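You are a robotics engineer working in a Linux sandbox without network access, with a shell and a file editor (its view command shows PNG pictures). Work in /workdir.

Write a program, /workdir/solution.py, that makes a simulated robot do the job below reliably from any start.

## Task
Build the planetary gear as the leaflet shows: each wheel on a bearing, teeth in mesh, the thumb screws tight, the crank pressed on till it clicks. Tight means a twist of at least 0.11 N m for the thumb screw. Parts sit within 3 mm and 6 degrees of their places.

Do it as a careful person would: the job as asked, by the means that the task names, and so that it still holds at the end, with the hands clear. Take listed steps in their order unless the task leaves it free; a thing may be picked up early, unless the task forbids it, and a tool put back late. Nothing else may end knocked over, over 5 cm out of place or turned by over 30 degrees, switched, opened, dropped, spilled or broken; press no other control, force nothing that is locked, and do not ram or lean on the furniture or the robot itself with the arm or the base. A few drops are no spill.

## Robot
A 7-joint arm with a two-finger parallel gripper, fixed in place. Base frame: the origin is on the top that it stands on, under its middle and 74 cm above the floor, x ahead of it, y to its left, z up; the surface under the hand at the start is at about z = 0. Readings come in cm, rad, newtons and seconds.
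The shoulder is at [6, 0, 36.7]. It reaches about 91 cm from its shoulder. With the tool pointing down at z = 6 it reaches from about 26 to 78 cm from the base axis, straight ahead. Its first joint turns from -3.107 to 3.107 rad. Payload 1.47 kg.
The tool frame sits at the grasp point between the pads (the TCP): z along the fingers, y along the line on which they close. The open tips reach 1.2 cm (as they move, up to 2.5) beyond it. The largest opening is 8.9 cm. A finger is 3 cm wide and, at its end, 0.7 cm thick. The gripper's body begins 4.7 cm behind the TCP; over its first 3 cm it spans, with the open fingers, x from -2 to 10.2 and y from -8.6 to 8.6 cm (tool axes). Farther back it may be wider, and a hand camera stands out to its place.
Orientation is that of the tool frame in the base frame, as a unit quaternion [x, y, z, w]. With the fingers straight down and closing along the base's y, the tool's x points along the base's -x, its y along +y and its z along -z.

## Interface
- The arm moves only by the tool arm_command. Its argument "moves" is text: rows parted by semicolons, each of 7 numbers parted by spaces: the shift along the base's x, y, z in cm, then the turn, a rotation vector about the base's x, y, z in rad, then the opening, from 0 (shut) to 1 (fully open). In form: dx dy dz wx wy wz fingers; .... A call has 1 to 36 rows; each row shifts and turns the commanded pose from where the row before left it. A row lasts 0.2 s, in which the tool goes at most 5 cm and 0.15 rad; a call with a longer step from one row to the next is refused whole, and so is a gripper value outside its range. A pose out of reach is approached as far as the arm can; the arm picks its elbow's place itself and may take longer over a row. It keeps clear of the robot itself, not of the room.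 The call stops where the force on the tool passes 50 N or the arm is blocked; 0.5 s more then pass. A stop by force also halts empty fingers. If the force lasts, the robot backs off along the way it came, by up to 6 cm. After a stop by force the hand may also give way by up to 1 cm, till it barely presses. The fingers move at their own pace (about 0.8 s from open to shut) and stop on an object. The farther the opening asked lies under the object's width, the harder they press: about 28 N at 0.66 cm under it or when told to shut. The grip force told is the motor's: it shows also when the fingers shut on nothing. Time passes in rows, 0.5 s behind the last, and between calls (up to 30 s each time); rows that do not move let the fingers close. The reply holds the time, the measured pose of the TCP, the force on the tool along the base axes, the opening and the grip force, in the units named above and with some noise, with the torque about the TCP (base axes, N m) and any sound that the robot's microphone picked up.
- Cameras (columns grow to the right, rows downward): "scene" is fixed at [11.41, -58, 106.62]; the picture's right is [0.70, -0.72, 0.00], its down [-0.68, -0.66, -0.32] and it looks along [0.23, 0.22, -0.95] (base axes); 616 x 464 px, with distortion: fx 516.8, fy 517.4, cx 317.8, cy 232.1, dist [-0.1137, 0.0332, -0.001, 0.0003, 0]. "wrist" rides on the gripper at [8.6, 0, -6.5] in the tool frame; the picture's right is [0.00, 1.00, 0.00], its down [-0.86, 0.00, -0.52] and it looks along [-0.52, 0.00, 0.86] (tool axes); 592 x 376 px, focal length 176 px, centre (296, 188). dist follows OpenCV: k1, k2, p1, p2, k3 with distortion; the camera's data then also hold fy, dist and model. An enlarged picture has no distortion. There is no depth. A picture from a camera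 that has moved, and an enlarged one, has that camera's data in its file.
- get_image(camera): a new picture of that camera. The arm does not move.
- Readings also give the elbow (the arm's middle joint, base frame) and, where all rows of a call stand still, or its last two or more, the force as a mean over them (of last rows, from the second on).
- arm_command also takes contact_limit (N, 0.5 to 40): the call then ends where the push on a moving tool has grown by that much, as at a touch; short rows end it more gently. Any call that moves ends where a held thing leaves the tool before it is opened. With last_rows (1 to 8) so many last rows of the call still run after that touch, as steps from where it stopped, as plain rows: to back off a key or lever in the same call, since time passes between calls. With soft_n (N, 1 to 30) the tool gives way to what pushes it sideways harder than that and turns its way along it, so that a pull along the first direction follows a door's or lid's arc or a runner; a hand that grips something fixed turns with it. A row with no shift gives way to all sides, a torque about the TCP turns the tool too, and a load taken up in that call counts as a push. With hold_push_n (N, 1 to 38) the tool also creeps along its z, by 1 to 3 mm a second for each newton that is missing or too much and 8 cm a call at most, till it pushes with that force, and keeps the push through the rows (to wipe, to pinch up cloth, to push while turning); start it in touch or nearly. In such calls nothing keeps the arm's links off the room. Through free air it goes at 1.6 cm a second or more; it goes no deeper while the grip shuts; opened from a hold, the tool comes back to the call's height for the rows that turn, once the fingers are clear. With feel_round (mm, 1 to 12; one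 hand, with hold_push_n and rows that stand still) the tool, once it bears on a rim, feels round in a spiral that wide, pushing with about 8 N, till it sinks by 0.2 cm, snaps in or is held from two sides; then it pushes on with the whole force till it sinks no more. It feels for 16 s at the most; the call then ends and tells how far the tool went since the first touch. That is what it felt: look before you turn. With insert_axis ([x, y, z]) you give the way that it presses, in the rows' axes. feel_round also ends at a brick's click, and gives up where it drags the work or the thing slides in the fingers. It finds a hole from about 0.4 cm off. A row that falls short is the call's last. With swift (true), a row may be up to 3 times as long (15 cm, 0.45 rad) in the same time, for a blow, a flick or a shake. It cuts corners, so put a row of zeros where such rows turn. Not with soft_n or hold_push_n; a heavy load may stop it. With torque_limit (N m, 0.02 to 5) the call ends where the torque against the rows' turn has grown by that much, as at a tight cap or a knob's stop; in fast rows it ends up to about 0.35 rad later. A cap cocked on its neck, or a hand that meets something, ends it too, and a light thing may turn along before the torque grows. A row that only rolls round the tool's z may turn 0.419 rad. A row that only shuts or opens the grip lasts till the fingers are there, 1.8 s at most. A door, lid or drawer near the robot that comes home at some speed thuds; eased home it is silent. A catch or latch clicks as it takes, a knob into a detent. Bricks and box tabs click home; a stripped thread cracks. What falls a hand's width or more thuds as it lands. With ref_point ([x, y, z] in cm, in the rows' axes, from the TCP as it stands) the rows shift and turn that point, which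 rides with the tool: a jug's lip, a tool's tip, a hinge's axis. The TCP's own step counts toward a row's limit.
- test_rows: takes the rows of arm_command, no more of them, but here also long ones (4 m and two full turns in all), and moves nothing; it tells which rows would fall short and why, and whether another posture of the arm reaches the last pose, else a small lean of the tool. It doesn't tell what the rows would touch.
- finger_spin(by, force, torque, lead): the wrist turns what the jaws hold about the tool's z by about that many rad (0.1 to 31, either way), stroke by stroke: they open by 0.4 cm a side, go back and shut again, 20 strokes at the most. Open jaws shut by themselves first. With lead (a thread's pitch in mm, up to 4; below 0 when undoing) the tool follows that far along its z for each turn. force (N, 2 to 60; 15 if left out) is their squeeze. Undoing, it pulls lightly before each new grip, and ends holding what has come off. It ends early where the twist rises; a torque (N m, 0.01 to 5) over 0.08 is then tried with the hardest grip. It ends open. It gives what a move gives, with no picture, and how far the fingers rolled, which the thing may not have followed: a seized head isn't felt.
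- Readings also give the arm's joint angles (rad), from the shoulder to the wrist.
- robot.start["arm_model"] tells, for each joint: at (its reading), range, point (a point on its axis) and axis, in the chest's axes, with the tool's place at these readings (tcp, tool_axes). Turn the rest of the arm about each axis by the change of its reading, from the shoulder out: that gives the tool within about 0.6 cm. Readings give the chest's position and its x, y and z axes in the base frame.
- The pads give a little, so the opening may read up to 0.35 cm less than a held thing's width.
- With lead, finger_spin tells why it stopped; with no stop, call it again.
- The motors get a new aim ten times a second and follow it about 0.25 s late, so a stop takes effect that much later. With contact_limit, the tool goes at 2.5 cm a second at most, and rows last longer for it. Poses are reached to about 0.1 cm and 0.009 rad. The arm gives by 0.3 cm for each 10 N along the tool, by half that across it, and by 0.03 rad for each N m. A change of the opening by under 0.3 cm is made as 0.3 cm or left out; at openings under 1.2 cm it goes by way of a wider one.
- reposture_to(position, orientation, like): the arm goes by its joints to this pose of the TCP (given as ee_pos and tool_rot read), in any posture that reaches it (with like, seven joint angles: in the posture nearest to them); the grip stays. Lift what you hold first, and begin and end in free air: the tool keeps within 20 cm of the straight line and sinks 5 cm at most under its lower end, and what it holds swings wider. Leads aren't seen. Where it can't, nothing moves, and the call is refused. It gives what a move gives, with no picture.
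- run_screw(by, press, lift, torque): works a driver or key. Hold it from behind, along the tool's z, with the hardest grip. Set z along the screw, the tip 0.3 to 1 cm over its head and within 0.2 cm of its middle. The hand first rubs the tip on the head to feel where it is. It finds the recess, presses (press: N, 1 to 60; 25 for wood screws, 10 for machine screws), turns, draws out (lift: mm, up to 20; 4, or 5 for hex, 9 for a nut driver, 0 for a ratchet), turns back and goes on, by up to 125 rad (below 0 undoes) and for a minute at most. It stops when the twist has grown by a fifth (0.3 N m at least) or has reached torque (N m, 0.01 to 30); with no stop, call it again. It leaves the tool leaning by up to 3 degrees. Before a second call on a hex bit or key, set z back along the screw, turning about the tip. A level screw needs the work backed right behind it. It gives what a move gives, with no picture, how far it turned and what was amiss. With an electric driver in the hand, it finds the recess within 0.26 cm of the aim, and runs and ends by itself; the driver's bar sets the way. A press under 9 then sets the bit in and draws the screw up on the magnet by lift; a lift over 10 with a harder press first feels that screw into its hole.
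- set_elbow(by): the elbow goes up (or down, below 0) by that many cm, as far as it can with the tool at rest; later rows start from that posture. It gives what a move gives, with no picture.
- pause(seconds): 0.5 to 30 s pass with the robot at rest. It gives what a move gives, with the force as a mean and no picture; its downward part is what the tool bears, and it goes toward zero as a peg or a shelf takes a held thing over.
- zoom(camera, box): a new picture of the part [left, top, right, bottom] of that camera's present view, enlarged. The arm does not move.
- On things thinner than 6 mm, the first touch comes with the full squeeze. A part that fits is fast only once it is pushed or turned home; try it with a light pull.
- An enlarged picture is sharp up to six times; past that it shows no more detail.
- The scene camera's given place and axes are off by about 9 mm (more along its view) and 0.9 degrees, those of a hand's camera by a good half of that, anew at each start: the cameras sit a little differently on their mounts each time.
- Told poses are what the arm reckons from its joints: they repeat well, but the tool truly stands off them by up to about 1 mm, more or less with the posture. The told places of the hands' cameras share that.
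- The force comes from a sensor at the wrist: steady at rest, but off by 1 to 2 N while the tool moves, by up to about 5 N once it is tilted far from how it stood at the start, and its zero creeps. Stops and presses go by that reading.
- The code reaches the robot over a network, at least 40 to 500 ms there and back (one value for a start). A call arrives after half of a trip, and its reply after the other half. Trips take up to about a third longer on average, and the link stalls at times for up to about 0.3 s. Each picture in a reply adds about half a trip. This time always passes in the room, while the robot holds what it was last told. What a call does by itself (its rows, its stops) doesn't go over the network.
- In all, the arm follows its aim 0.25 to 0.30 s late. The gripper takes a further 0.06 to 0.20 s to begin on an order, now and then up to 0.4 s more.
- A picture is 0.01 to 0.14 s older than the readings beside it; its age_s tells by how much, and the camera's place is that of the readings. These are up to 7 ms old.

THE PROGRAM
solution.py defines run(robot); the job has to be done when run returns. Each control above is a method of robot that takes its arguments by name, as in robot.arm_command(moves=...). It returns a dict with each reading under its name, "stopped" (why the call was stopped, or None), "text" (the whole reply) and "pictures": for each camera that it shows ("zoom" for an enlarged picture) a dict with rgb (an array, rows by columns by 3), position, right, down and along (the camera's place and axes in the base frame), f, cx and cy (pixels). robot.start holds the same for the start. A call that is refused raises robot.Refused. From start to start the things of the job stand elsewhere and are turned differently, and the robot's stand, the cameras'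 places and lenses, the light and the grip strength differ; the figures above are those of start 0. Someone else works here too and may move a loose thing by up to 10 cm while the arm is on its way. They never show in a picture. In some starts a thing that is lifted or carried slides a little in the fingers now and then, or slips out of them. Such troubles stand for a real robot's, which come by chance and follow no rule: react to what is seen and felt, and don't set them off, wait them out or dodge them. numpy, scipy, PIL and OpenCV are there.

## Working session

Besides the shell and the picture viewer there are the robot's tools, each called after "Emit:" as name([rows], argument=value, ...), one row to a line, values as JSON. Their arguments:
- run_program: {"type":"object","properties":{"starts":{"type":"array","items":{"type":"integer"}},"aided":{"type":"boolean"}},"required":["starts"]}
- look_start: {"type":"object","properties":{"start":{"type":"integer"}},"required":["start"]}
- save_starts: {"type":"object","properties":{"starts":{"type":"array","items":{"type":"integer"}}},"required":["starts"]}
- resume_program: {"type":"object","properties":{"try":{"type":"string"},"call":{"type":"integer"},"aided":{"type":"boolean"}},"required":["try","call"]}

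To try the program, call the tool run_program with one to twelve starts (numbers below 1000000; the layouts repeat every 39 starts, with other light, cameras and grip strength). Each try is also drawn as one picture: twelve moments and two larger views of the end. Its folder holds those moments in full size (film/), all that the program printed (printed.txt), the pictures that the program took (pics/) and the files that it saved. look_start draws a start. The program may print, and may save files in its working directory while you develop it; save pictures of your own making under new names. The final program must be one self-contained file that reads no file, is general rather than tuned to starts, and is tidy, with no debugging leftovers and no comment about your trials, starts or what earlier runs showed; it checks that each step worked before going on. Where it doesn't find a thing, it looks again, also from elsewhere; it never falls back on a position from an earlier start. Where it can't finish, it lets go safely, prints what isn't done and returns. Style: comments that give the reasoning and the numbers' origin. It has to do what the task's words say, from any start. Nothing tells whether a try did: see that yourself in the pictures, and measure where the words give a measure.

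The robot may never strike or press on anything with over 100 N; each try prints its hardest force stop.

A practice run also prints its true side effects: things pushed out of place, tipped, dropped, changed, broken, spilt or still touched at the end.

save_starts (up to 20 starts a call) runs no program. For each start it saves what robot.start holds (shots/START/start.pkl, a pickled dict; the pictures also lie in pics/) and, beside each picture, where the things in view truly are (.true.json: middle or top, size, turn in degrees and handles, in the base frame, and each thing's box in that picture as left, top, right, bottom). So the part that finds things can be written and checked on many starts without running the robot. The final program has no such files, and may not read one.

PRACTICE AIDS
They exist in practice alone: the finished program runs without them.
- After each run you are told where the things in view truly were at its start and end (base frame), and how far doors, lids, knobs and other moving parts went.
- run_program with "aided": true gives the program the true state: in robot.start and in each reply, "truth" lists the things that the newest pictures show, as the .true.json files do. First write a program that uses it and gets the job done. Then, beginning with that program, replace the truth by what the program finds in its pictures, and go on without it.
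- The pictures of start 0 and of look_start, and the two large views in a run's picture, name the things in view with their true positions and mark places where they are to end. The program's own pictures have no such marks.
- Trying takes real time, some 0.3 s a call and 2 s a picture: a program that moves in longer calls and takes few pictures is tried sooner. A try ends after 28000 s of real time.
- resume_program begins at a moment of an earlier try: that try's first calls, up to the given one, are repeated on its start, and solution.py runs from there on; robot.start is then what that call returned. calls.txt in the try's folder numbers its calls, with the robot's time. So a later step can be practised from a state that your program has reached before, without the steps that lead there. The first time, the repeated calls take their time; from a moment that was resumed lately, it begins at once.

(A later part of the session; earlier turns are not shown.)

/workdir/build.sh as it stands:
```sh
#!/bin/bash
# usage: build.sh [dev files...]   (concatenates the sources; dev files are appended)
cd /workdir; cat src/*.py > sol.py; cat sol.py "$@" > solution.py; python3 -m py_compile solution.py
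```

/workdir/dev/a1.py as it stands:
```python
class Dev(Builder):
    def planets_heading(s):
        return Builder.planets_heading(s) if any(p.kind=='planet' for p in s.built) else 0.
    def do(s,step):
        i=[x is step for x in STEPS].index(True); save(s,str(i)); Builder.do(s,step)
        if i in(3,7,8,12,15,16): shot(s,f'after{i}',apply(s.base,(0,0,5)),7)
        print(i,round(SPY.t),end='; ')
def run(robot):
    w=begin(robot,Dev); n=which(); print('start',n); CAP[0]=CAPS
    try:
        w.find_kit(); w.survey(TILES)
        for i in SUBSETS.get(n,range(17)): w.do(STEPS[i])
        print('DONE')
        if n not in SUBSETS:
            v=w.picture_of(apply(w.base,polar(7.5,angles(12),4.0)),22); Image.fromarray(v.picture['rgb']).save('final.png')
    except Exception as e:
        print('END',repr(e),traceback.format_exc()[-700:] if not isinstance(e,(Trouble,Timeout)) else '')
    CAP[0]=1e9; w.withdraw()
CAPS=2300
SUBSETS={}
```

```bash
cd /workdir && cat src/80_build.py src/90_run.py src/55_grasps.py
```

```text
# ---------------------------------------------------------------- the leaflet's steps

# place: of the part's underside, in the plate's frame; turns: how many headings are alike;
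# entry: the height above that place at which the part can first touch; hover: from where the
# pins are in sight past it; bites: the height under which a tight fit may hold it (0 for a loose
# one); twist: how far to turn it to and fro where it catches; tips: where the finger tips bear
# on it to press it home, and their opening.
Step = collections.namedtuple("Step", "kind place turns entry hover bites twist tips", defaults=(0, 0, None))
SPACER_SEAT = COLLAR_TOP + 0.7
CARRIER_SEAT = SPACER_SEAT + 2.2
SUN_SHOULDER, SUN_TOP = COLLAR_TOP + 5.35, COLLAR_TOP + 6.6
STEPS = (
    [Step("bearing", at + COLLAR_TOP * Z, 24, top - COLLAR_TOP, 6.1, top - COLLAR_TOP, 0, (0.7, 1.2))
     for at, top in zip([np.zeros(3), *PINS], [CENTRE_PIN_TOP] + 3 * [PIN_TOP])]
    + [Step("planet", pin + COLLAR_TOP * Z, 12, 3.6, 6.8, 0.65, 0, (1.4, 1.2)) for pin in PINS]
    + [Step("sun", COLLAR_TOP * Z, 12, 3.1, 6.8, 0.65, 0.07, (6.6, 0.15)),
       Step("ring", TRACK_TOP * Z, 36, 3.7, 7.5, 0, 0.025)]
    + [Step("spacer", pin + SPACER_SEAT * Z, 24, 2.9, 6.5) for pin in PINS]
    + [Step("carrier", CARRIER_SEAT * Z, 3, 3.7, 6.0, 0, 0.03)]
    + [Step("screw", pin + (PIN_TOP - LEAD_IN) * Z, 24, LEAD_IN, 6.5) for pin in PINS]
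    + [Step("crank", SUN_SHOULDER * Z, 1, 1.25, 4.0, 1.25, 0, (1.27, 1.2))])
TIGHT = 0.16    # N m: 0.11 is asked for, and the wrist's sensor may err by 0.02
STROKE = 1.4    # how far the fingers can turn a screw without coming near the sun's shaft


class Builder(Fitter):
    left = 0.0    # how far the part last placed still stands above its seat

    def planets_heading(self):
        """The mean heading of the planets' teeth, from their pattern of colour round each pin."""
        view = self.picture_of(apply(self.base, polar(6.5, angles(12), 4.0)), 20)
        if view is None:
            raise Trouble("the planets cannot be seen")
        colour, around = colourfulness(view.rgb, "planet"), angles(360)
        teeth = [(sample(colour, view.project(apply(self.base, pin + polar(1.9, around, COLLAR_TOP + 0.9)))[None])[0]
                  * np.exp(12j * around)).mean() for pin in PINS]
        note("teeth", np.degrees(np.angle(teeth) / 12), np.abs(teeth), view)
        return np.angle(sum(teeth)) / 12

    def seats(self, step):
        """The poses in which the part is right. Of 12 : 12 : 36 teeth, a gap has to face a tooth."""
        yaw = PIN_ANGLES[0] if step.kind == "carrier" else 0
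        if step.kind in ("sun", "ring"):
            planets = self.planets_heading()
            yaw = PI / 12 - planets if step.kind == "sun" else (planets - PI / 12) / 3
        return [shift(step.place) @ turn((yaw + a) * Z) for a in angles(step.turns)]

    def place(self, step):
        """Fetches the part and leaves it on its seat, or as far down as a tight fit lets it go."""
        arm, seats = self.arm, self.seats(step)
        self.fetch(step.kind, [self.base @ seat for seat in seats])
        seat = inv(self.base) @ self.carry([self.base @ seat for seat in seats], step.hover)
        if not self.check_hold():
            raise Trouble(f"the {step.kind} does not show where it should be between the fingers")
        self.locate()
        arm.clicks = 0
        T, axis = self.base @ seat @ inv(self.held.pose), apply(self.base, step.place)
        if arm.kin.inverse(T) is None:
            raise Trouble(f"the {step.kind} has swung in the fingers, and its place is out of reach")
        arm.settle(shift(0, 0, step.entry + 0.4) @ T)
        if step.kind == "screw":
            self.tap_in(shift(0, 0, step.entry) @ T)
        else:
            (self.work_in if step.bites < step.entry else self.find_mouth)(T, step, axis)
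            self.left = self.push(T[2, 3], 9, 0.25)
            note("worked", step.kind, self.left)
            if not self.holding() or not -0.55 < self.left < step.bites + 0.3:
                raise Trouble(f"the {step.kind} stopped {self.left:.1f} cm above its place")
        self.let_go()
        self.built.append(Thing(step.kind, seat))

    def reject(self, part, reason):
        """Counts a placed part as loose again, so that it will be looked for and taken anew."""
        self.built.remove(part)
        self.things.append(Thing(part.kind, self.base @ part.pose))
        raise Trouble(f"the {part.kind} {reason}")

    def press_home(self, part, step):
        for _ in range(3):
            self.left = self.press(part, step.tips[0] * Z, step.tips[1], max(self.left, 0) + 0.3)
            if self.arm.clicks if part.kind == "crank" else self.left < 0.15:
                break
        if abs(self.left) > 0.3:
            self.reject(part, f"was {self.left:.1f} cm off its height when pressed")
        if part.kind == "crank" and not self.arm.clicks:
            raise Hopeless("the crank was pressed down, but no click was heard")

    def confirm(self, part, step):
        """Looks whether a loose fit has stayed in its place. Brass does not show against the yellow
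        planets, but a spacer that went down its pin's whole length cannot be elsewhere."""
        self.arm.lift(step.entry + 1.5)
        if part.kind != "spacer":
            thing = Thing(part.kind, self.base @ part.pose)
            pose, grade = self.part_fitter(thing)(thing.pose, shift(thing.middle), (0.2, 0.2, 0.3, 0.05, 0.05, 0.01))
            off = norm((pose - thing.pose)[:3, 3]) + slant(pose) * np.ptp(thing.points[:, 0]) / 2
            note("confirm", part.kind, grade, off)
            if grade < 0.3 or off > 0.6:
                self.reject(part, "has not stayed in its place")

    def tighten(self, screw):
        """Takes a started screw from above and turns it till it is both down and tight."""
        arm, lowest = self.arm, PIN_TOP - LEAD_IN - THREAD
        heights, head = self.heights(screw), self.base @ screw.pose
        outward = heading((head - self.base)[:3, 3])

        def tool(roll):   # the finger tips start level with the underside of the head, which sinks
            tips = apply(head, (0, 0, SCREW_TOP - 1.1))
            return shift(tips + tip_reach(1.9) * Z) @ turn((outward + roll) * Z) @ DOWN

        # Midway through a stroke, the fingers close across the line from the screw to the sun.
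        start = STROKE / 2 + min((0, PI), key=lambda a: sum(
            self.strain(tool(a + side * STROKE / 2), (2.6,), heights) for side in (1, -1)))
        arm.lift(max(0.5, self.base[2, 3] + 15 - arm.position[2]))
        arm.grip(2.6)
        self.travel(shift(0, 0, 4.0) @ tool(start))
        self.locate()
        head = self.find_head(screw)
        if head is None:
            self.reject(screw, "does not stand on its pin")
        arm.settle(shift(0, 0, 1.5) @ tool(start))
        if arm.probe(tool(start), 4):
            raise Trouble("the fingers met something beside the screw")
        # Fast strokes would overshoot the torque, so they end 1.5 mm before the screw seems due.
        tight = self.screw_down((min((head - self.base)[2, 3] - lowest, THREAD) - 0.15) / PITCH * 2 * PI)
        arm.lift(4.0)
        head = self.find_head(screw)
        if head is None:
            raise Trouble("the screw's head does not show after turning")
        screw.pose[2, 3] = (head - self.base)[2, 3]
        if not tight or screw.pose[2, 3] > lowest + 0.35:
            raise Trouble("the screw is not both down and tight")

    def screw_down(self, free):
        """Turns the screw between the fingers stroke by stroke, fast for the first `free` rad.
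        Tells whether the twist rose to TIGHT."""
        arm, turned = self.arm, 0.0
        while turned < max(free, 0) + 30:
            arm.grip(0)
            if not 1.5 < arm.opening < 2.15:
                closed = arm.opening
                arm.grip(2.6)
                raise Trouble(f"the fingers closed to {closed:.1f} cm on the screw's head")
            before, fast = arm.pose, turned + STROKE < free
            stopped = arm.roll(STROKE, 0.36 if fast else 0.05, torque_limit=TIGHT)
            rolled = -rotvec(arm.pose @ inv(before))[2]
            note("stroke", turned, rolled, stopped, arm.reply["wrist_torque"], arm.force)
            arm.grip(2.45)
            if stopped:
                return "torque" in stopped
            arm.roll(-STROKE, 0.36)
            turned += rolled
        return False

    def finish(self, part, step):
        if step.kind == "screw":
            self.tighten(part)
        elif step.tips:
            self.press_home(part, step)
        else:
            self.confirm(part, step)
        note("built", part)

    def recover(self):
        """Leaves the hand empty and clear after a trouble, and looks at what has become of things."""
        arm = self.arm
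        if self.held and not self.holding():
            self.held, self.scene = None, arm.position
        arm.lift(max(0.5, self.base[2, 3] + 15 - arm.position[2]))
        if self.held:
            kind, heights = self.held.kind, self.heights()
            ups = [self.grasp.up] + [Z] * (kind != "screw")
            self.set_down([resting(kind, up, spot, a) for up in ups
                           for spot in self.spots_for(kind, up, arm.position, heights) for a in angles(12)], 1.0)
        elif self.scene is not None:
            self.survey_round(self.scene, 11)

    def do(self, step):
        """Does a step, setting things straight and trying again after each trouble."""
        count = len(self.built)
        for attempt in range(8):
            try:
                if attempt:
                    self.recover()
                if len(self.built) == count:
                    self.place(step)
                return self.finish(self.built[-1], step)
            except Hopeless:
                raise
            except (Trouble, self.robot.Refused) as trouble:
                print(f"{step.kind}: {trouble}")
                note("TROUBLE", trouble)
        raise Trouble(f"the {step.kind} could not be fitted")

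    def withdraw(self):
        """Ends with an empty hand, well above the table."""
        arm = self.arm
        try:
            if self.held:
                self.recover()
        except (Trouble, self.robot.Refused) as trouble:
            print(trouble)
        if self.holding():   # it goes down where it is, so that it does not fall
            arm.probe(shift(0, 0, -arm.position[2]) @ arm.pose, 2.5)
            self.let_go()
        arm.follow([shift(0, 0, max(3, 25 - arm.position[2])) @ arm.pose])


def run(robot):
    builder, to_do = Builder(robot), list(STEPS)
    try:
        builder.find_kit()
        builder.survey(TILES)
        while to_do:
            builder.do(to_do[0])
            to_do.pop(0)
        print("The planetary gear is built.")
    except (Trouble, robot.Refused) as trouble:
        print(f"Stopped because {trouble}. Not fitted: {', '.join(step.kind for step in to_do)}.")
    builder.withdraw()
# ---------------------------------------------------------------- grasps

# pose: of the tool, in the part's frame; up: the way in, likewise; fitting: the part can be put
# in its place with this grasp.
Grasp = collections.namedtuple("Grasp", "pose width up cost fitting")

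# For a standing part: where the finger tips go, the heading of the closing axis, the width and
# a cost. Wheels are taken between two teeth, so that each pad bears on two and squares them;
# the ring by its wall, with the inner pad on the teeth 15 degrees to either side.
STANDING = {
    "bearing": [((0, 0, 0.1), a, 2.2, 0) for a in angles(24)],
    "planet": [((0, 0, z), a + PI / 12, 4.06, 2 * z - 0.3) for a in angles(12) for z in (0.15, 0.55)],
    "sun": [((0, 0, 3.0), a, 2.0, 0) for a in angles(24)],
    "ring": [(polar(5.74, a, z), a + flip, 1.62, z - 0.45) for a in angles(18) + PI / 36
             for flip in (0, PI) for z in (0.45, 0.85)],
    "spacer": [((0, 0, z), a, 1.3, 2 * z - 1.9) for a in angles(24) for z in (0.95, 1.35)],
    "carrier": [(polar(r, a, 0.1), a + side, 2.0, 2 * (r - 3.3)) for a in angles(3)
                for side in (PI / 2, -PI / 2) for r in (3.3, 3.9)],
    "screw": [((0, 0, 1.7), a, 1.9, 0) for a in angles(24)],
    "crank": [((0, 0, 0.12), side, 2.55, 0) for side in (PI / 2, -PI / 2)],
}
# For a lying part: points on the axis of its round stretch, and its width there.
ON_ITS_SIDE = {
    "bearing": ([(0, 0, 0.35)], 2.2),
    "planet": ([(0, 0, 0.7), (0, 0, 1.4)], 4.06),
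    "sun": ([(0, 0, 3.4), (0, 0, 4.4)], 2.0),
    "spacer": ([(0, 0, z) for z in (1.1, 1.5, 0.7, 1.85, 0.35)], 1.3),
    "screw": ([(0, 0, z) for z in (2.0, 2.35, 1.65)], 1.9),
    "crank": ([(4.95, 0, z) for z in (3.0, 3.5)], 1.52),
}
# Where that will not do, it is moved first, taken by its ends: points between them, the width,
# and how far past those points the tips may go. A screw's tip would slip off the pad's edge.
BY_ITS_ENDS = {
    "bearing": ([(0, 0, 0.35)], 0.7, (0.45, 0.1)),
    "planet": ([(0, 0, 0.7)], 1.4, (0.45, 0.1)),
    "spacer": ([(0, 0, 1.1)], 2.21, (0.45, 0.1)),
    "screw": ([(0, 0, 1.26)], 2.52, (0.6, 0.4)),
    "crank": ([(x, 0, 0.635) for x in (2.4, 1.2, 0)], 1.27, (0.45, 0.1)),
}


def pinch(low, up, closing, width, lean, slide=0.0):
    """The tool leaning about its closing axis, with the lowest of its pads at `low`."""
    along = apply(turn(lean * closing), -up)
    R = np.eye(4)
    R[:3, :3] = np.stack([np.cross(closing, along), closing, along], 1)
    corner = PAD_HALF - PAD_CORNER
    x = -np.sign(R[:3, 0] @ up) * corner * min(1, abs(lean) / 0.35) + slide
    rise = PAD_CORNER + (corner - abs(x)) * abs(np.sin(lean))
    return shift(low + rise * up) @ R @ shift(-x, 0, PAD_CORNER - tip_reach(width))


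@functools.lru_cache(maxsize=None)
def faces_of(kind):
    return [ConvexHull(piece).equations for piece in SOLIDS[kind]]


def fouls(kind, grasp):
    """Whether the hand, a little open, would be in the part itself at the grasp or just above it."""
    points = apply(grasp.pose, np.vstack(hand_points(round(grasp.width + 0.6, 1))))
    points = points[norm(points, axis=1) < 8]
    points = np.vstack([points, points + 0.7 * grasp.up])
    return any(((points @ faces[:, :3].T + faces[:, 3]).max(1, initial=-1) < 0).any() for faces in faces_of(kind))


def grasps_of(thing):
    """The plain ways to take a part as it lies, the plainest first."""
    up = thing.pose[2, :3]
    if abs(up[2]) > 0.7:
        return standing_grasps(thing.kind, np.sign(up[2]))
    return lying_grasps(thing.kind, round(heading(up), 3)) if thing.kind in ON_ITS_SIDE else []


def usable(kind, grasps):
    return sorted((grasp for grasp in grasps if not fouls(kind, grasp)), key=lambda grasp: grasp.cost)


@functools.lru_cache(maxsize=None)
def standing_grasps(kind, way_up):
    up, top, found = way_up * Z, np.vstack(SHAPES[kind])[:, 2].max(), []
    for low, angle, width, cost in STANDING[kind]:
        low = np.array(low) if way_up > 0 else np.r_[low[:2], top - 0.12]
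        for lean, slide in [(0, 0), (0, 0.8), (0, -0.8)] + [(s * a, 0) for a in (0.2, 0.35, 0.55, 0.8) for s in (1, -1)]:
            found.append(Grasp(pinch(low, up, polar(1, angle), width, lean, slide), width, up,
                               cost + 3 * abs(lean) + abs(slide), lean == 0 and way_up > 0 and kind != "screw"))
    return usable(kind, found)


@functools.lru_cache(maxsize=None)
def lying_grasps(kind, roll_angle):
    up, (points, width), found = polar(1, roll_angle), ON_ITS_SIDE[kind], []
    for (order, point), side, lean, spare in itertools.product(
            enumerate(points), (1, -1), rad([0, 15, -15, 30, -30, 45, -45, 52, -52, 60, -60]), (0.14, 0.35)):
        pose = pinch(np.array(point) - min(width / 2 - spare, 1.0) * up, up, side * np.cross(Z, up), width, lean)
        # A screw cannot stand, so it goes straight to its pin: taken aslant over its head, with the
        # camera seeing it from the side.
        fitting = kind == "screw" and pose[2, 2] < -0.7 and pose[:3, 0] @ up > 0 and point[2] > 1.9
        found.append(Grasp(pose, width, up, 0.2 * order + abs(abs(lean) - 0.85 * fitting) + 0.5 * fitting + 4 * spare, fitting))
    return usable(kind, found)


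def awkward_grasps(thing):
    """For a part that lies beside the mat's edge or at the end of the arm's reach: the tips go
    barely past its widest, and the hand may lean round its axis or be a little askew to it."""
    kind, vertical, found = thing.kind, thing.pose[2, :3], []
    if abs(vertical[2]) > 0.7 or kind not in ON_ITS_SIDE:
        return []
    points, width = ON_ITS_SIDE[kind]
    leans = [(0, 0), (0, 1.0), (0, -1.0)] + [(s * a, 0) for a in (0.22, 0.45, 0.7) for s in (1, -1)]
    for side, roll, askew, (lean, slide), depth in itertools.product(
            (1, -1), (0, 0.2, -0.2, 0.4, -0.4), (0, 0.3, -0.3), leans, (0.3, 0.1)):
        up = polar(1, heading(vertical) + roll)
        closing, span = apply(turn(askew * up), side * np.cross(Z, up)), width + 0.6 * abs(askew)
        cost = 1.2 + abs(roll) + 4 * abs(askew) + 0.6 * abs(lean) + 0.3 * abs(slide) - 4 * depth
        found.append(Grasp(pinch(points[0] - depth * up, up, closing, span, lean, slide), span, up, cost, False))
    up, (ends, length, depths) = polar(1, heading(vertical)), BY_ITS_ENDS.get(kind, ([], 0, []))
    for point, side, lean, depth in itertools.product(ends, (1, -1), (0, 0.3, -0.3, 0.55, -0.55), depths):
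        if abs(vertical[2]) < 0.2:
            found.append(Grasp(pinch(point - depth * up, up, side * Z, length, lean), length, up,
                               1 + abs(lean) - 2 * depth + (kind == "screw"), False))
    return usable(kind, found)


def resting(kind, up, spot, yaw):
    """The pose of a part that lies on a spot with its own direction `up` upwards."""
    R = turn(yaw * Z) @ (DOWN if up[2] < -0.99 else turn(swing(up, Z)))
    points = Thing(kind, R).points
    middle = (points.min(0) + points.max(0)) / 2
    return shift(spot - np.r_[middle[:2], points[:, 2].min()]) @ R
```

```bash
cd /workdir && ls runs | tr '\n' ' ' && sed -i 's/^CAPS=.*/CAPS=3000/' dev/a1.py && ./build.sh dev/hooks.py dev/a1.py && python3 dev/fake.py 0 2>&1 | tail -5; ./build.sh dev/hooks.py dev/a1.py; tail -3 solution.py; df -h /workdir | tail -1
```

```text
002_start0 003_start13 004_start0 005_start1 005_start19 006_start0 006_start10 006_start12 006_start16 006_start17 006_start2 006_start3 006_start4 006_start6 006_start8 007_start3 008_start3 009_start3 010_start3 011_start3 012_start3 013_start0 013_start16 013_start17 013_start39 013_start42 013_start43 013_start45 013_start51 013_start55 013_start56 013_start6 016_start16 016_start42 016_start43 016_start45 016_start51 016_start56 017_start0 017_start10 017_start13 017_start15 017_start17 017_start19 017_start2 017_start3 017_start4 017_start45 017_start51 017_start8 018_start17 019_start15 019_start18 019_start9    plan crank grasp lying (np.float64(0.56), 2.7, 0.0)
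   plan crank direct None
   plan crank grasp standing (np.float64(1.28), 2.7, -0.5)
   goal 1.407811245315814
0 t 1583 calls 889 pics 143 30 (be,48,1) (be,51,1) (be,87,4) (be,85,3) (pl,70,2) (pl,61,1) (pl,51,0) (su,56,1) (ri,42,3) (sp,36,3) (sp,61,4) (sp,57,4) (ca,31,0) (sc,251,3) (sc,230,1) (sc,228,1) (cr,108,4)
    CAP[0]=1e9; w.withdraw()
CAPS=3000
SUBSETS={}
/dev/vda        252G  6.2G   75G   8% /
```

Emit:
run_program(starts=[84,42,47,49,57,5,11,43,7,1,14,48])

```text
start 84: the program ran to its end; ended at 1992 s after 1218 calls; force stops 0; side effects: none; picture: runs/020_start84/film.png
truly, at the start (base frame, cm): skate bearing middle [21.0, -17.2, 1.8], turned 0.0 degrees; skate bearing middle [26.5, -17.2, 1.8], turned 0.0 degrees; skate bearing middle [32.0, -17.2, 1.8], turned 0.0 degrees; skate bearing middle [37.5, -17.2, 1.8], turned 0.0 degrees; planet gear middle [31.4, -9.3, 1.5], turned -120.0 degrees; brass spacer middle [66.2, -11.3, 1.9], turned -174.0 degrees; planet gear middle [42.4, -15.7, 1.5], turned -104.0 degrees; brass spacer middle [36.7, -21.3, 1.9], turned 158.0 degrees; planet gear middle [59.7, -23.0, 1.3], turned -115.0 degrees; brass spacer middle [64.0, 12.7, 0.6], turned 180.0 degrees; sun gear middle [78.1, -15.4, 4.1], turned -66.0 degrees; ring gear middle [29.0, 1.8, 1.6], turned 0.0 degrees; carrier bridge middle [67.0, 2.2, 1.2], turned 0.0 degrees; thumb screw middle [59.9, 7.6, 1.7], turned -126.0 degrees; thumb screw middle [67.6, -18.9, 1.7], turned -178.0 degrees; thumb screw middle [73.8, 8.2, 1.7], turned -153.0 degrees
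truly, at the end (base frame, cm): planet gear middle [51.5, -3.9, 3.7], turned -88.0 degrees; planet gear middle [48.4, 1.5, 3.7], turned 2.0 degrees; planet gear middle [45.3, -3.9, 3.7], turned -26.0 degrees; sun gear middle [48.5, -2.1, 6.3], turned -78.0 degrees; ring gear middle [48.4, -2.2, 3.8], turned -14.0 degrees; carrier bridge middle [49.2, -2.5, 6.3], turned -120.0 degrees; thumb screw middle [51.5, -3.9, 6.8], turned -3.0 degrees; thumb screw middle [45.3, -3.9, 6.8], turned -95.0 degrees; thumb screw middle [48.4, 1.5, 6.8], turned 39.0 degrees; hand crank middle [50.9, -2.0, 10.4], turned 0.0 degrees; gear base middle [48.4, -2.1, 3.7], turned 0.0 degrees; gear kit board middle [48.5, -5.7, 1.0], turned 0.0 degrees; box leaflet middle [22.7, 30.5, 13.3], turned -10.0 degrees
start 84
0 218; 1 304; 2 446; 3 524; 4 578; 5 638; 6 693; 7 773; 8 824; 9 870; 10 908; 11 989; 12 1027; 13 1301; 14 1601; 15 1876; 16 1988; DONE

start 42: the program ran to its end; ended at 1837 s after 1200 calls; force stops 0; side effects: none; picture: runs/020_start42/film.png
truly, at the start (base frame, cm): skate bearing middle [21.0, -22.2, 1.8], turned 0.0 degrees; skate bearing middle [26.5, -22.2, 1.8], turned 0.0 degrees; skate bearing middle [32.0, -22.2, 1.8], turned 0.0 degrees; skate bearing middle [37.5, -22.2, 1.8], turned 0.0 degrees; planet gear middle [21.7, -15.2, 1.5], turned 0.0 degrees; brass spacer middle [67.0, -22.9, 1.9], turned -33.0 degrees; planet gear middle [33.2, -28.7, 1.2], turned -101.0 degrees; brass spacer middle [75.2, -10.3, 1.9], turned 32.0 degrees; planet gear middle [47.1, 4.5, 1.5], turned -169.0 degrees; brass spacer middle [74.4, -28.0, 1.1], turned 102.0 degrees; sun gear middle [49.0, -21.3, 4.1], turned -23.0 degrees; ring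 gear middle [29.0, -3.2, 1.6], turned 0.0 degrees; carrier bridge middle [67.0, -2.8, 1.2], turned 0.0 degrees; thumb screw middle [69.2, -11.1, 1.7], turned 46.0 degrees; thumb screw middle [70.6, 4.3, 1.7], turned 177.0 degrees; thumb screw middle [59.3, 0.9, 1.7], turned -98.0 degrees
truly, at the end (base frame, cm): planet gear middle [45.3, -9.0, 3.7], turned 29.0 degrees; planet gear middle [48.3, -3.5, 3.7], turned -121.0 degrees; planet gear middle [51.5, -8.9, 3.7], turned -123.0 degrees; sun gear middle [48.4, -7.1, 6.3], turned -12.0 degrees; ring gear middle [48.3, -7.2, 3.8], turned -55.0 degrees; carrier bridge middle [48.3, -6.2, 6.3], turned 0.0 degrees; thumb screw middle [45.2, -8.9, 6.8], turned -20.0 degrees; thumb screw middle [51.5, -8.9, 6.8], turned -31.0 degrees; thumb screw middle [48.3, -3.5, 6.8], turned -3.0 degrees; hand crank middle [50.9, -7.1, 10.4], turned 0.0 degrees; gear base middle [48.3, -7.1, 3.7], turned 0.0 degrees; gear kit board middle [48.5, -10.7, 1.0], turned 0.0 degrees; box leaflet middle [28.0, 28.5, 13.3], turned -2.0 degrees; gear leaflet middle [76.0, 20.3, 13.3], turned 8.0 degrees
start 42
0 149; 1 219; 2 292; 3 362; 4 412; planet: the planet is no longer where it was
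5 500; 6 542; 7 586; 8 636; 9 699; 10 772; 11 809; 12 846; 13 1130; 14 1411; 15 1699; 16 1834; DONE

start 47: the program ran to its end; ended at 2177 s after 1310 calls; force stops 0; side effects: none; picture: runs/020_start47/film.png
truly, at the start (base frame, cm): skate bearing middle [16.0, -17.2, 1.8], turned 0.0 degrees; skate bearing middle [21.5, -17.2, 1.8], turned 0.0 degrees; skate bearing middle [27.0, -17.2, 1.8], turned 0.0 degrees; skate bearing middle [32.5, -17.2, 1.8], turned 0.0 degrees; planet gear middle [43.7, -23.2, 1.2], turned -21.0 degrees; brass spacer middle [69.6, 7.8, 1.9], turned -56.0 degrees; planet gear middle [26.5, -10.9, 1.5], turned -100.0 degrees; brass spacer middle [58.0, -12.9, 1.9], turned -147.0 degrees; planet gear middle [38.6, -15.3, 1.5], turned 67.0 degrees; brass spacer middle [65.1, -5.5, 1.9], turned 92.0 degrees; sun gear middle [29.6, -23.9, 3.7], turned 140.0 degrees; ring gear middle [24.0, 1.8, 1.6], turned 0.0 degrees; carrier bridge middle [72.2, -10.3, 1.2], turned 98.0 degrees; thumb screw middle [47.4, 9.8, 1.7], turned -73.0 degrees; thumb screw middle [63.8, -22.3, 1.0], turned -165.0 degrees; thumb screw middle [57.2, -17.4, 1.7], turned -177.0 degrees
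truly, at the end (base frame, cm): planet gear middle [43.4, 1.6, 3.7], turned -87.0 degrees; planet gear middle [40.2, -3.8, 3.7], turned -88.0 degrees; planet gear middle [46.5, -3.9, 3.7], turned 93.0 degrees; sun gear middle [43.4, -2.1, 6.3], turned -169.0 degrees; ring gear middle [43.3, -2.0, 3.8], turned 35.0 degrees; carrier bridge middle [43.4, -1.2, 6.3], turned 0.0 degrees; thumb screw middle [46.5, -3.9, 6.8], turned 3.0 degrees; thumb screw middle [40.2, -3.8, 6.8], turned -99.0 degrees; thumb screw middle [43.4, 1.5, 6.8], turned -13.0 degrees; hand crank middle [45.9, -2.1, 10.4], turned 0.0 degrees; gear base middle [43.4, -2.1, 3.7], turned 0.0 degrees; gear kit board middle [43.5, -5.7, 1.0], turned 0.0 degrees; gear leaflet middle [65.2, 24.0, 13.3], turned 2.0 degrees; box leaflet middle [16.5, 28.8, 13.3], turned -4.0 degrees
start 47
0 173; 1 255; 2 383; 3 501; 4 558; 5 643; 6 694; 7 755; 8 838; 9 906; 10 948; 11 982; carrier: the carrier stopped 0.8 cm above its place
12 1095; 13 1393; 14 1701; 15 2022; 16 2173; DONE

start 49: the program ran to its end; ended at 2357 s after 1294 calls; force stops 0; side effects: none; picture: runs/020_start49/film.png
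truly, at the start (base frame, cm): skate bearing middle [21.0, -22.2, 1.8], turned 0.0 degrees; skate bearing middle [26.5, -22.2, 1.8], turned 0.0 degrees; skate bearing middle [32.0, -22.2, 1.8], turned 0.0 degrees; skate bearing middle [37.5, -22.2, 1.8], turned 0.0 degrees; planet gear middle [21.7, -15.2, 1.5], turned 0.0 degrees; brass spacer middle [70.7, -28.6, 0.7], turned -1.0 degrees; planet gear middle [31.4, -14.3, 1.5], turned 32.0 degrees; brass spacer middle [56.7, -19.1, 1.9], turned -77.0 degrees; planet gear middle [50.2, -26.7, 1.5], turned 7.0 degrees; brass spacer middle [74.3, -6.5, 1.9], turned 137.0 degrees; sun gear middle [60.4, -26.6, 4.1], turned -179.0 degrees; ring gear middle [29.0, -3.2, 1.6], turned 0.0 degrees; carrier bridge middle [77.1, -15.5, 1.2], turned -5.0 degrees; thumb screw middle [35.1, -25.6, 1.7], turned 138.0 degrees; thumb screw middle [63.9, -9.6, 1.7], turned 146.0 degrees; thumb screw middle [75.2, -28.8, 0.9], turned -111.0 degrees
truly, at the end (base frame, cm): planet gear middle [45.1, -8.9, 3.7], turned 62.0 degrees; planet gear middle [51.3, -8.9, 3.7], turned 64.0 degrees; planet gear middle [48.2, -3.5, 3.7], turned 123.0 degrees; sun gear middle [48.3, -7.1, 6.3], turned -78.0 degrees; ring gear middle [48.2, -7.1, 3.8], turned 6.0 degrees; carrier bridge middle [48.2, -6.2, 6.3], turned 0.0 degrees; thumb screw middle [45.1, -9.0, 6.8], turned -129.0 degrees; thumb screw middle [48.2, -3.5, 6.8], turned 35.0 degrees; thumb screw middle [51.3, -8.9, 6.8], turned -85.0 degrees; hand crank middle [50.7, -7.1, 10.4], turned 1.0 degrees; gear base middle [48.2, -7.1, 3.7], turned 0.0 degrees; gear kit board middle [48.5, -10.7, 1.0], turned 0.0 degrees; box leaflet middle [23.8, 27.0, 13.3], turned -7.0 degrees
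start 49
0 171; 1 257; 2 346; 3 447; 4 502; 5 606; 6 674; 7 744; 8 788; spacer: the spacer is no longer where it was
9 874; spacer: a move was stopped: stopped in row 2: the held thing left the tool; the commanded pose is now the measured one
10 1081; 11 1124; 12 1195; screw: the screw has slipped out of the fingers
13 1511; 14 1804; 15 2176; 16 2353; DONE

start 57: the program ran to its end; ended at 1709 s after 1160 calls; force stops 0; side effects: none; picture: runs/020_start57/film.png
truly, at the start (base frame, cm): skate bearing middle [2.7, -27.0, 1.8], turned -45.0 degrees; skate bearing middle [6.6, -30.9, 1.8], turned -45.0 degrees; skate bearing middle [10.5, -34.8, 1.8], turned -45.0 degrees; skate bearing middle [14.3, -38.7, 1.8], turned -45.0 degrees; planet gear middle [12.8, -25.5, 1.5], turned -92.0 degrees; brass spacer middle [41.6, -27.2, 1.9], turned -44.0 degrees; planet gear middle [38.7, -22.0, 1.2], turned -28.0 degrees; brass spacer middle [38.0, -68.5, 1.9], turned -151.0 degrees; planet gear middle [24.9, -58.7, 1.1], turned -166.0 degrees; brass spacer middle [47.0, -52.4, 1.9], turned -14.0 degrees; sun gear middle [22.9, -47.4, 4.1], turned 48.0 degrees; ring gear middle [21.8, -19.2, 1.6], turned -45.0 degrees; carrier bridge middle [54.7, -49.9, 1.2], turned -51.0 degrees; thumb screw middle [47.7, -65.9, 0.9], turned -73.0 degrees; thumb screw middle [36.9, -65.0, 1.7], turned 63.0 degrees; thumb screw middle [36.4, -52.8, 1.7], turned 135.0 degrees
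truly, at the end (base frame, cm): planet gear middle [29.3, -35.0, 3.7], turned -135.0 degrees; planet gear middle [33.7, -39.4, 3.7], turned -17.0 degrees; planet gear middle [35.3, -33.3, 3.7], turned -48.0 degrees; sun gear middle [32.8, -35.9, 6.3], turned 62.0 degrees; ring gear middle [32.8, -36.0, 3.8], turned -91.0 degrees; carrier bridge middle [33.0, -36.8, 6.3], turned -165.0 degrees; thumb screw middle [33.7, -39.3, 6.8], turned -54.0 degrees; thumb screw middle [35.3, -33.3, 6.8], turned -20.0 degrees; thumb screw middle [29.3, -34.9, 6.8], turned -157.0 degrees; hand crank middle [34.5, -37.6, 10.4], turned -45.0 degrees; gear base middle [32.8, -35.9, 3.7], turned -45.0 degrees; gear kit board middle [30.3, -38.4, 1.0], turned -45.0 degrees; box leaflet middle [38.8, 2.7, 13.3], turned -44.0 degrees; gear leaflet middle [70.2, -33.3, 13.3], turned -44.0 degrees
start 57
0 135; 1 203; 2 270; 3 337; 4 400; 5 458; 6 538; 7 581; 8 623; 9 657; 10 691; 11 768; 12 812; 13 1043; 14 1292; 15 1570; 16 1706; DONE

start 5: the program ran to its end; ended at 1772 s after 1247 calls; force stops 0; side effects: none; picture: runs/020_start5/film.png
truly, at the start (base frame, cm): skate bearing middle [2.7, -27.0, 1.8], turned -45.0 degrees; skate bearing middle [6.6, -30.9, 1.8], turned -45.0 degrees; skate bearing middle [10.5, -34.8, 1.8], turned -45.0 degrees; skate bearing middle [14.3, -38.7, 1.8], turned -45.0 degrees; planet gear middle [10.9, -26.2, 1.5], turned -144.0 degrees; brass spacer middle [23.0, -25.0, 1.9], turned 133.0 degrees; planet gear middle [18.5, -22.5, 1.5], turned -125.0 degrees; brass spacer middle [35.1, -61.7, 1.9], turned 100.0 degrees; planet gear middle [26.4, -56.4, 1.5], turned 68.0 degrees; brass spacer middle [44.4, -50.5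, 1.9], turned 161.0 degrees; sun gear middle [18.1, -46.1, 4.1], turned -96.0 degrees; ring gear middle [28.7, -16.0, 1.6], turned -130.0 degrees; carrier bridge middle [55.8, -44.4, 1.2], turned -60.0 degrees; thumb screw middle [6.3, -39.5, 0.9], turned -83.0 degrees; thumb screw middle [50.6, -53.6, 1.7], turned -140.0 degrees; thumb screw middle [55.2, -55.3, 1.7], turned 156.0 degrees
truly, at the end (base frame, cm): planet gear middle [33.8, -39.3, 3.7], turned -135.0 degrees; planet gear middle [29.5, -34.8, 3.7], turned -106.0 degrees; planet gear middle [35.5, -33.3, 3.7], turned 106.0 degrees; sun gear middle [32.9, -35.8, 6.3], turned -63.0 degrees; ring gear middle [32.9, -35.8, 3.8], turned -71.0 degrees; carrier bridge middle [33.6, -35.2, 6.3], turned -46.0 degrees; thumb screw middle [29.4, -34.8, 6.8], turned 162.0 degrees; thumb screw middle [35.5, -33.3, 6.8], turned -3.0 degrees; thumb screw middle [33.8, -39.3, 6.8], turned -115.0 degrees; hand crank middle [34.6, -37.6, 10.4], turned -46.0 degrees; gear base middle [32.9, -35.8, 3.7], turned -46.0 degrees; gear kit board middle [30.3, -38.4, 1.0], turned -45.0 degrees; gear leaflet middle [69.1, -32.0, 13.3], turned -52.0 degrees; box leaflet middle [38.7, 6.1, 13.3], turned -44.0 degrees
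start 5
0 132; 1 198; 2 258; 3 318; 4 366; 5 447; 6 500; 7 543; 8 600; 9 640; 10 678; 11 714; 12 744; screw: the screw's head does not show after turning
13 1042; screw: the screw's head does not show after turning
14 1389; 15 1646; 16 1769; DONE

start 11: the program ran to its end; ended at 1060 s after 614 calls; force stops 0; side effects: none; picture: runs/020_start11/film.png
truly, at the start (base frame, cm): skate bearing middle [16.0, -17.2, 1.8], turned 0.0 degrees; skate bearing middle [21.5, -17.2, 1.8], turned 0.0 degrees; skate bearing middle [27.0, -17.2, 1.8], turned 0.0 degrees; skate bearing middle [32.5, -17.2, 1.8], turned 0.0 degrees; planet gear middle [25.7, -22.5, 1.4], turned 104.0 degrees; brass spacer middle [72.4, -17.5, 1.9], turned -179.0 degrees; planet gear middle [23.9, -10.2, 1.5], turned 20.0 degrees; brass spacer middle [52.5, 8.9, 1.9], turned 110.0 degrees; planet gear middle [31.1, -10.2, 1.5], turned 40.0 degrees; brass spacer middle [43.4, -21.3, 1.9], turned -156.0 degrees; sun gear middle [66.6, 0.6, 4.1], turned -159.0 degrees; ring gear middle [24.0, 1.8, 1.6], turned 0.0 degrees; carrier bridge middle [40.1, 11.6, 1.0], turned -75.0 degrees; thumb screw middle [69.5, -11.9, 1.7], turned -108.0 degrees; thumb screw middle [60.8, 1.8, 1.7], turned 116.0 degrees; thumb screw middle [64.3, -23.0, 0.9], turned 28.0 degrees
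truly, at the end (base frame, cm): planet gear middle [43.5, 1.4, 3.7], turned 120.0 degrees; brass spacer middle [72.4, -17.5, 1.9], turned -179.0 degrees; planet gear middle [46.6, -4.0, 3.7], turned 61.0 degrees; brass spacer middle [52.5, 8.9, 1.9], turned 110.0 degrees; planet gear middle [40.4, -4.0, 3.7], turned 90.0 degrees; brass spacer middle [43.4, -21.3, 1.9], turned -156.0 degrees; sun gear middle [43.5, -2.2, 6.3], turned -75.0 degrees; ring gear middle [24.0, 1.8, 1.6], turned 0.0 degrees; carrier bridge middle [40.1, 11.7, 1.0], turned -74.0 degrees; thumb screw middle [69.5, -11.9, 1.7], turned -108.0 degrees; thumb screw middle [60.8, 1.8, 1.7], turned 116.0 degrees; thumb screw middle [64.3, -23.0, 0.9], turned 28.0 degrees; hand crank middle [55.9, -7.4, 1.9], turned 65.0 degrees; gear base middle [43.5, -2.2, 3.7], turned 0.0 degrees; gear kit board middle [43.5, -5.7, 1.0], turned 0.0 degrees; box leaflet middle [23.7, 29.6, 13.3], turned -3.0 degrees
start 11
0 174; 1 269; 2 392; 3 505; 4 562; 5 621; 6 713; 7 761; ring: the fingers cannot get at the ring
ring: the fingers cannot get at the ring
ring: the fingers cannot get at the ring
ring: the fingers cannot get at the ring
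ring: the fingers cannot get at the ring
ring: the fingers cannot get at the ring
ring: the fingers cannot get at the ring
ring: the fingers cannot get at the ring
END Trouble('the ring could not be fitted')

start 43: the program ran to its end; ended at 490 s after 302 calls; force stops 0; side effects: none; picture: runs/020_start43/film.png
truly, at the start (base frame, cm): skate bearing middle [2.7, -27.0, 1.8], turned -45.0 degrees; skate bearing middle [6.6, -30.9, 1.8], turned -45.0 degrees; skate bearing middle [10.5, -34.8, 1.8], turned -45.0 degrees; skate bearing middle [14.3, -38.7, 1.8], turned -45.0 degrees; planet gear middle [10.7, -27.7, 1.5], turned -148.0 degrees; brass spacer middle [56.6, -44.2, 1.9], turned 21.0 degrees; planet gear middle [20.7, -53.7, 1.2], turned -123.0 degrees; brass spacer middle [37.2, -26.3, 1.9], turned 176.0 degrees; planet gear middle [18.3, -32.7, 1.5], turned -5.0 degrees; brass spacer middle [24.9, -57.9, 0.6], turned -45.0 degrees; sun gear middle [14.2, -47.5, 3.8], turned 138.0 degrees; ring gear middle [21.8, -19.2, 1.6], turned -45.0 degrees; carrier bridge middle [52.1, -50.0, 1.2], turned 122.0 degrees; thumb screw middle [29.3, -58.8, 1.7], turned 28.0 degrees; thumb screw middle [37.1, -53.7, 1.7], turned 122.0 degrees; thumb screw middle [29.9, -51.3, 1.7], turned 41.0 degrees
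truly, at the end (base frame, cm): skate bearing middle [35.3, -33.3, 3.4], turned 48.0 degrees; skate bearing middle [20.3, -34.4, 1.9], turned 76.0 degrees; skate bearing middle [29.2, -34.9, 3.4], turned -2.0 degrees; skate bearing middle [32.7, -35.8, 3.4], turned -28.0 degrees; planet gear middle [10.7, -27.7, 1.5], turned -148.0 degrees; brass spacer middle [56.6, -44.2, 1.9], turned 21.0 degrees; planet gear middle [20.7, -53.8, 1.2], turned -123.0 degrees; brass spacer middle [37.2, -26.3, 1.9], turned 176.0 degrees; planet gear middle [18.1, -32.7, 1.5], turned -7.0 degrees; brass spacer middle [24.9, -57.9, 0.6], turned -45.0 degrees; sun gear middle [14.2, -47.5, 3.8], turned 138.0 degrees; ring gear middle [21.8, -19.2, 1.6], turned -45.0 degrees; carrier bridge middle [52.1, -50.0, 1.2], turned 122.0 degrees; thumb screw middle [29.3, -58.8, 1.7], turned 28.0 degrees; thumb screw middle [37.0, -53.7, 1.7], turned 122.0 degrees; thumb screw middle [29.9, -51.3, 1.7], turned 41.0 degrees
start 43
0 137; bearing: the way was cut short: stopped in row 17: the held thing left the tool; the commanded pose is now the measured one
1 269; 2 339; END Hopeless('no bearing is to be found')

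start 7: the program ran to its end; ended at 1880 s after 1229 calls; force stops 0; side effects: none; picture: runs/020_start7/film.png
truly, at the start (base frame, cm): skate bearing middle [21.0, -17.2, 1.8], turned 0.0 degrees; skate bearing middle [26.5, -17.2, 1.8], turned 0.0 degrees; skate bearing middle [32.0, -17.2, 1.8], turned 0.0 degrees; skate bearing middle [37.5, -17.2, 1.8], turned 0.0 degrees; planet gear middle [21.7, -10.2, 1.5], turned 0.0 degrees; brass spacer middle [68.4, -3.8, 1.9], turned -42.0 degrees; planet gear middle [27.7, -11.5, 1.5], turned 106.0 degrees; brass spacer middle [46.9, 8.7, 1.9], turned -74.0 degrees; planet gear middle [16.7, -22.6, 1.2], turned -177.0 degrees; brass spacer middle [54.9, 7.8, 1.9], turned -64.0 degrees; sun gear middle [45.9, -13.8, 4.1], turned -13.0 degrees; ring gear middle [29.0, 1.8, 1.6], turned 0.0 degrees; carrier bridge middle [66.9, 5.4, 1.2], turned 178.0 degrees; thumb screw middle [57.2, -22.3, 1.0], turned -9.0 degrees; thumb screw middle [59.3, -0.4, 1.7], turned -127.0 degrees; thumb screw middle [76.4, 2.1, 1.7], turned -170.0 degrees
truly, at the end (base frame, cm): planet gear middle [45.2, -3.9, 3.7], turned -90.0 degrees; brass spacer middle [45.2, -3.9, 4.8], turned -23.0 degrees; planet gear middle [48.2, 1.5, 3.7], turned 62.0 degrees; planet gear middle [51.4, -3.8, 3.7], turned -56.0 degrees; brass spacer middle [51.4, -3.9, 4.8], turned -141.0 degrees; sun gear middle [48.3, -2.2, 6.3], turned -16.0 degrees; ring gear middle [48.2, -2.0, 3.8], turned 126.0 degrees; carrier bridge middle [47.5, -2.6, 6.3], turned 121.0 degrees; thumb screw middle [55.1, -11.9, 2.1], turned 131.0 degrees; thumb screw middle [48.2, 1.5, 6.8], turned 7.0 degrees; thumb screw middle [45.2, -3.9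, 6.8], turned -105.0 degrees; hand crank middle [42.4, -21.9, 1.5], turned -117.0 degrees; gear kit board middle [48.5, -5.7, 1.0], turned 0.0 degrees; gear base middle [48.3, -2.1, 3.7], turned 1.0 degrees
start 7
0 149; 1 255; 2 360; 3 425; 4 558; 5 605; 6 662; 7 709; ring: the ring has not stayed in its place
8 809; 9 866; spacer: the spacer is no longer where it was
10 926; 11 958; 12 987; 13 1244; screw: the way was cut short: stopped in row 5: the held thing left the tool; the commanded pose is now the measured one
14 1590; screw: the fingers cannot get at the screw
screw: the fingers cannot get at the screw
screw: the fingers cannot get at the screw
screw: the fingers cannot get at the screw
screw: the fingers cannot get at the screw
screw: the fingers cannot get at the screw
screw: the fingers cannot get at the screw
screw: the fingers cannot get at the screw
END Trouble('the screw could not be fitted')

start 1: the program ran to its end; ended at 2295 s after 1326 calls; force stops 0; side effects: none; picture: runs/020_start1/film.png
truly, at the start (base frame, cm): skate bearing middle [9.8, -19.9, 1.8], turned -45.0 degrees; skate bearing middle [13.6, -23.8, 1.8], turned -45.0 degrees; skate bearing middle [17.5, -27.7, 1.8], turned -45.0 degrees; skate bearing middle [21.4, -31.6, 1.8], turned -45.0 degrees; planet gear middle [3.0, -21.4, 1.2], turned 46.0 degrees; brass spacer middle [58.0, -57.0, 0.6], turned 43.0 degrees; planet gear middle [23.7, -24.3, 1.5], turned -67.0 degrees; brass spacer middle [31.4, -39.0, 1.9], turned 12.0 degrees; planet gear middle [35.6, -43.3, 1.5], turned -138.0 degrees; brass spacer middle [60.3, -28.8, 1.1], turned 135.0 degrees; sun gear middle [23.1, -38.0, 4.1], turned -29.0 degrees; ring gear middle [28.8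, -12.2, 1.6], turned -45.0 degrees; carrier bridge middle [50.5, -43.3, 1.2], turned 149.0 degrees; thumb screw middle [53.0, -28.1, 1.7], turned -107.0 degrees; thumb screw middle [25.5, -42.8, 1.7], turned 154.0 degrees; thumb screw middle [63.8, -35.6, 1.7], turned 172.0 degrees
truly, at the end (base frame, cm): planet gear middle [36.3, -27.7, 3.7], turned 164.0 degrees; planet gear middle [40.7, -32.1, 3.7], turned -74.0 degrees; planet gear middle [42.3, -26.1, 3.7], turned -75.0 degrees; sun gear middle [39.8, -28.7, 6.3], turned 0.0 degrees; ring gear middle [39.8, -28.6, 3.8], turned -70.0 degrees; carrier bridge middle [38.8, -28.4, 6.3], turned 75.0 degrees; thumb screw middle [36.2, -27.7, 6.8], turned -142.0 degrees; thumb screw middle [42.3, -26.1, 6.8], turned -16.0 degrees; thumb screw middle [40.6, -32.1, 6.8], turned -39.0 degrees; hand crank middle [41.5, -30.4, 10.4], turned -45.0 degrees; gear base middle [39.7, -28.6, 3.7], turned -45.0 degrees; gear kit board middle [37.3, -31.3, 1.0], turned -45.0 degrees; box leaflet middle [38.4, 7.3, 13.3], turned -46.0 degrees; gear leaflet middle [77.0, -27.6, 13.3], turned -47.0 degrees
start 1
0 209; 1 283; 2 404; 3 481; 4 532; 5 608; 6 662; 7 721; 8 767; 9 824; 10 969; 11 1010; 12 1052; 13 1340; 14 1713; 15 2008; crank: the crank has slipped out of the fingers
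crank: the crank has slipped out of the fingers
16 2291; DONE

start 14: the program ran to its end; ended at 1804 s after 1225 calls; force stops 0; side effects: none; picture: runs/020_start14/film.png
truly, at the start (base frame, cm): skate bearing middle [21.0, -22.2, 1.8], turned 0.0 degrees; skate bearing middle [26.5, -22.2, 1.8], turned 0.0 degrees; skate bearing middle [32.0, -22.2, 1.8], turned 0.0 degrees; skate bearing middle [37.5, -22.2, 1.8], turned 0.0 degrees; planet gear middle [26.7, -14.7, 1.5], turned 159.0 degrees; brass spacer middle [53.3, 2.4, 1.9], turned -86.0 degrees; planet gear middle [38.1, -28.8, 1.1], turned -41.0 degrees; brass spacer middle [66.7, -11.5, 1.9], turned -82.0 degrees; planet gear middle [55.2, -21.6, 1.5], turned -91.0 degrees; brass spacer middle [58.9, -2.1, 1.9], turned 57.0 degrees; sun gear middle [34.0, -14.9, 4.1], turned 156.0 degrees; ring gear middle [29.0, -3.2, 1.6], turned 0.0 degrees; carrier bridge middle [74.1, -4.0, 1.2], turned -160.0 degrees; thumb screw middle [78.8, -20.0, 1.7], turned -96.0 degrees; thumb screw middle [60.2, 5.5, 1.7], turned 140.0 degrees; thumb screw middle [61.8, -23.5, 1.7], turned -133.0 degrees
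truly, at the end (base frame, cm): planet gear middle [45.3, -8.9, 3.7], turned -61.0 degrees; planet gear middle [51.5, -8.9, 3.7], turned -3.0 degrees; brass spacer middle [51.6, -8.9, 4.8], turned 150.0 degrees; planet gear middle [48.4, -3.5, 3.7], turned 178.0 degrees; sun gear middle [48.5, -7.1, 6.3], turned 169.0 degrees; ring gear middle [48.4, -7.2, 3.8], turned 5.0 degrees; carrier bridge middle [47.7, -7.6, 6.3], turned 121.0 degrees; thumb screw middle [51.6, -8.9, 6.8], turned -12.0 degrees; thumb screw middle [45.3, -8.9, 6.8], turned -83.0 degrees; thumb screw middle [48.4, -3.5, 6.8], turned -166.0 degrees; hand crank middle [50.9, -7.0, 10.4], turned 0.0 degrees; gear base middle [48.4, -7.1, 3.7], turned 0.0 degrees; gear kit board middle [48.5, -10.7, 1.0], turned 0.0 degrees; gear leaflet middle [70.9, 18.4, 13.3], turned -1.0 degrees; box leaflet middle [29.0, 29.1, 13.3], turned -1.0 degrees
start 14
0 127; 1 191; 2 260; 3 324; 4 371; 5 453; 6 498; 7 542; 8 585; spacer: the way was cut short: stopped in row 6: the held thing left the tool; the commanded pose is now the measured one
9 658; 10 689; 11 806; 12 840; screw: a move was stopped: stopped in row 1: the held thing left the tool; the commanded pose is now the measured one
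screw: a move was stopped: stopped in row 1: the held thing left the tool; the commanded pose is now the measured one
13 1157; 14 1447; 15 1709; 16 1801; DONE

start 48: the program ran to its end; ended at 2091 s after 1188 calls; force stops 0; side effects: none; picture: runs/020_start48/film.png
truly, at the start (base frame, cm): skate bearing middle [21.0, -22.2, 1.8], turned 0.0 degrees; skate bearing middle [26.5, -22.2, 1.8], turned 0.0 degrees; skate bearing middle [32.0, -22.2, 1.8], turned 0.0 degrees; skate bearing middle [37.5, -22.2, 1.8], turned 0.0 degrees; planet gear middle [21.7, -15.2, 1.5], turned 0.0 degrees; brass spacer middle [59.0, -10.6, 1.9], turned 137.0 degrees; planet gear middle [48.9, 4.6, 1.5], turned -127.0 degrees; brass spacer middle [42.9, -27.1, 1.9], turned 47.0 degrees; planet gear middle [31.2, -14.7, 1.5], turned 13.0 degrees; brass spacer middle [78.8, -25.0, 1.9], turned -25.0 degrees; sun gear middle [53.4, -23.1, 4.1], turned -141.0 degrees; ring gear middle [29.0, -3.2, 1.6], turned 0.0 degrees; carrier bridge middle [73.1, -1.2, 1.2], turned -153.0 degrees; thumb screw middle [72.7, -24.4, 1.7], turned 84.0 degrees; thumb screw middle [80.6, -14.2, 0.9], turned -92.0 degrees; thumb screw middle [67.6, -16.1, 1.7], turned 140.0 degrees
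truly, at the end (base frame, cm): planet gear middle [48.4, -3.5, 3.7], turned 59.0 degrees; planet gear middle [51.6, -8.9, 3.7], turned -62.0 degrees; planet gear middle [45.4, -9.0, 3.7], turned 60.0 degrees; sun gear middle [48.5, -7.1, 6.3], turned -133.0 degrees; ring gear middle [48.5, -7.2, 3.8], turned -55.0 degrees; carrier bridge middle [47.7, -7.6, 6.3], turned 120.0 degrees; thumb screw middle [48.5, -3.5, 6.8], turned 2.0 degrees; thumb screw middle [51.6, -8.9, 6.8], turned -16.0 degrees; thumb screw middle [45.4, -8.9, 6.8], turned -42.0 degrees; hand crank middle [50.9, -7.1, 10.4], turned 0.0 degrees; gear base middle [48.5, -7.1, 3.7], turned 0.0 degrees; gear kit board middle [48.6, -10.6, 1.0], turned 0.0 degrees; box leaflet middle [28.1, 28.9, 13.3], turned -1.0 degrees
start 48
0 174; 1 254; 2 336; 3 418; planet: the planet is no longer where it was
4 536; 5 596; 6 648; 7 707; 8 758; 9 800; 10 884; 11 919; 12 958; 13 1272; 14 1565; 15 1891; 16 2086; DONE
```

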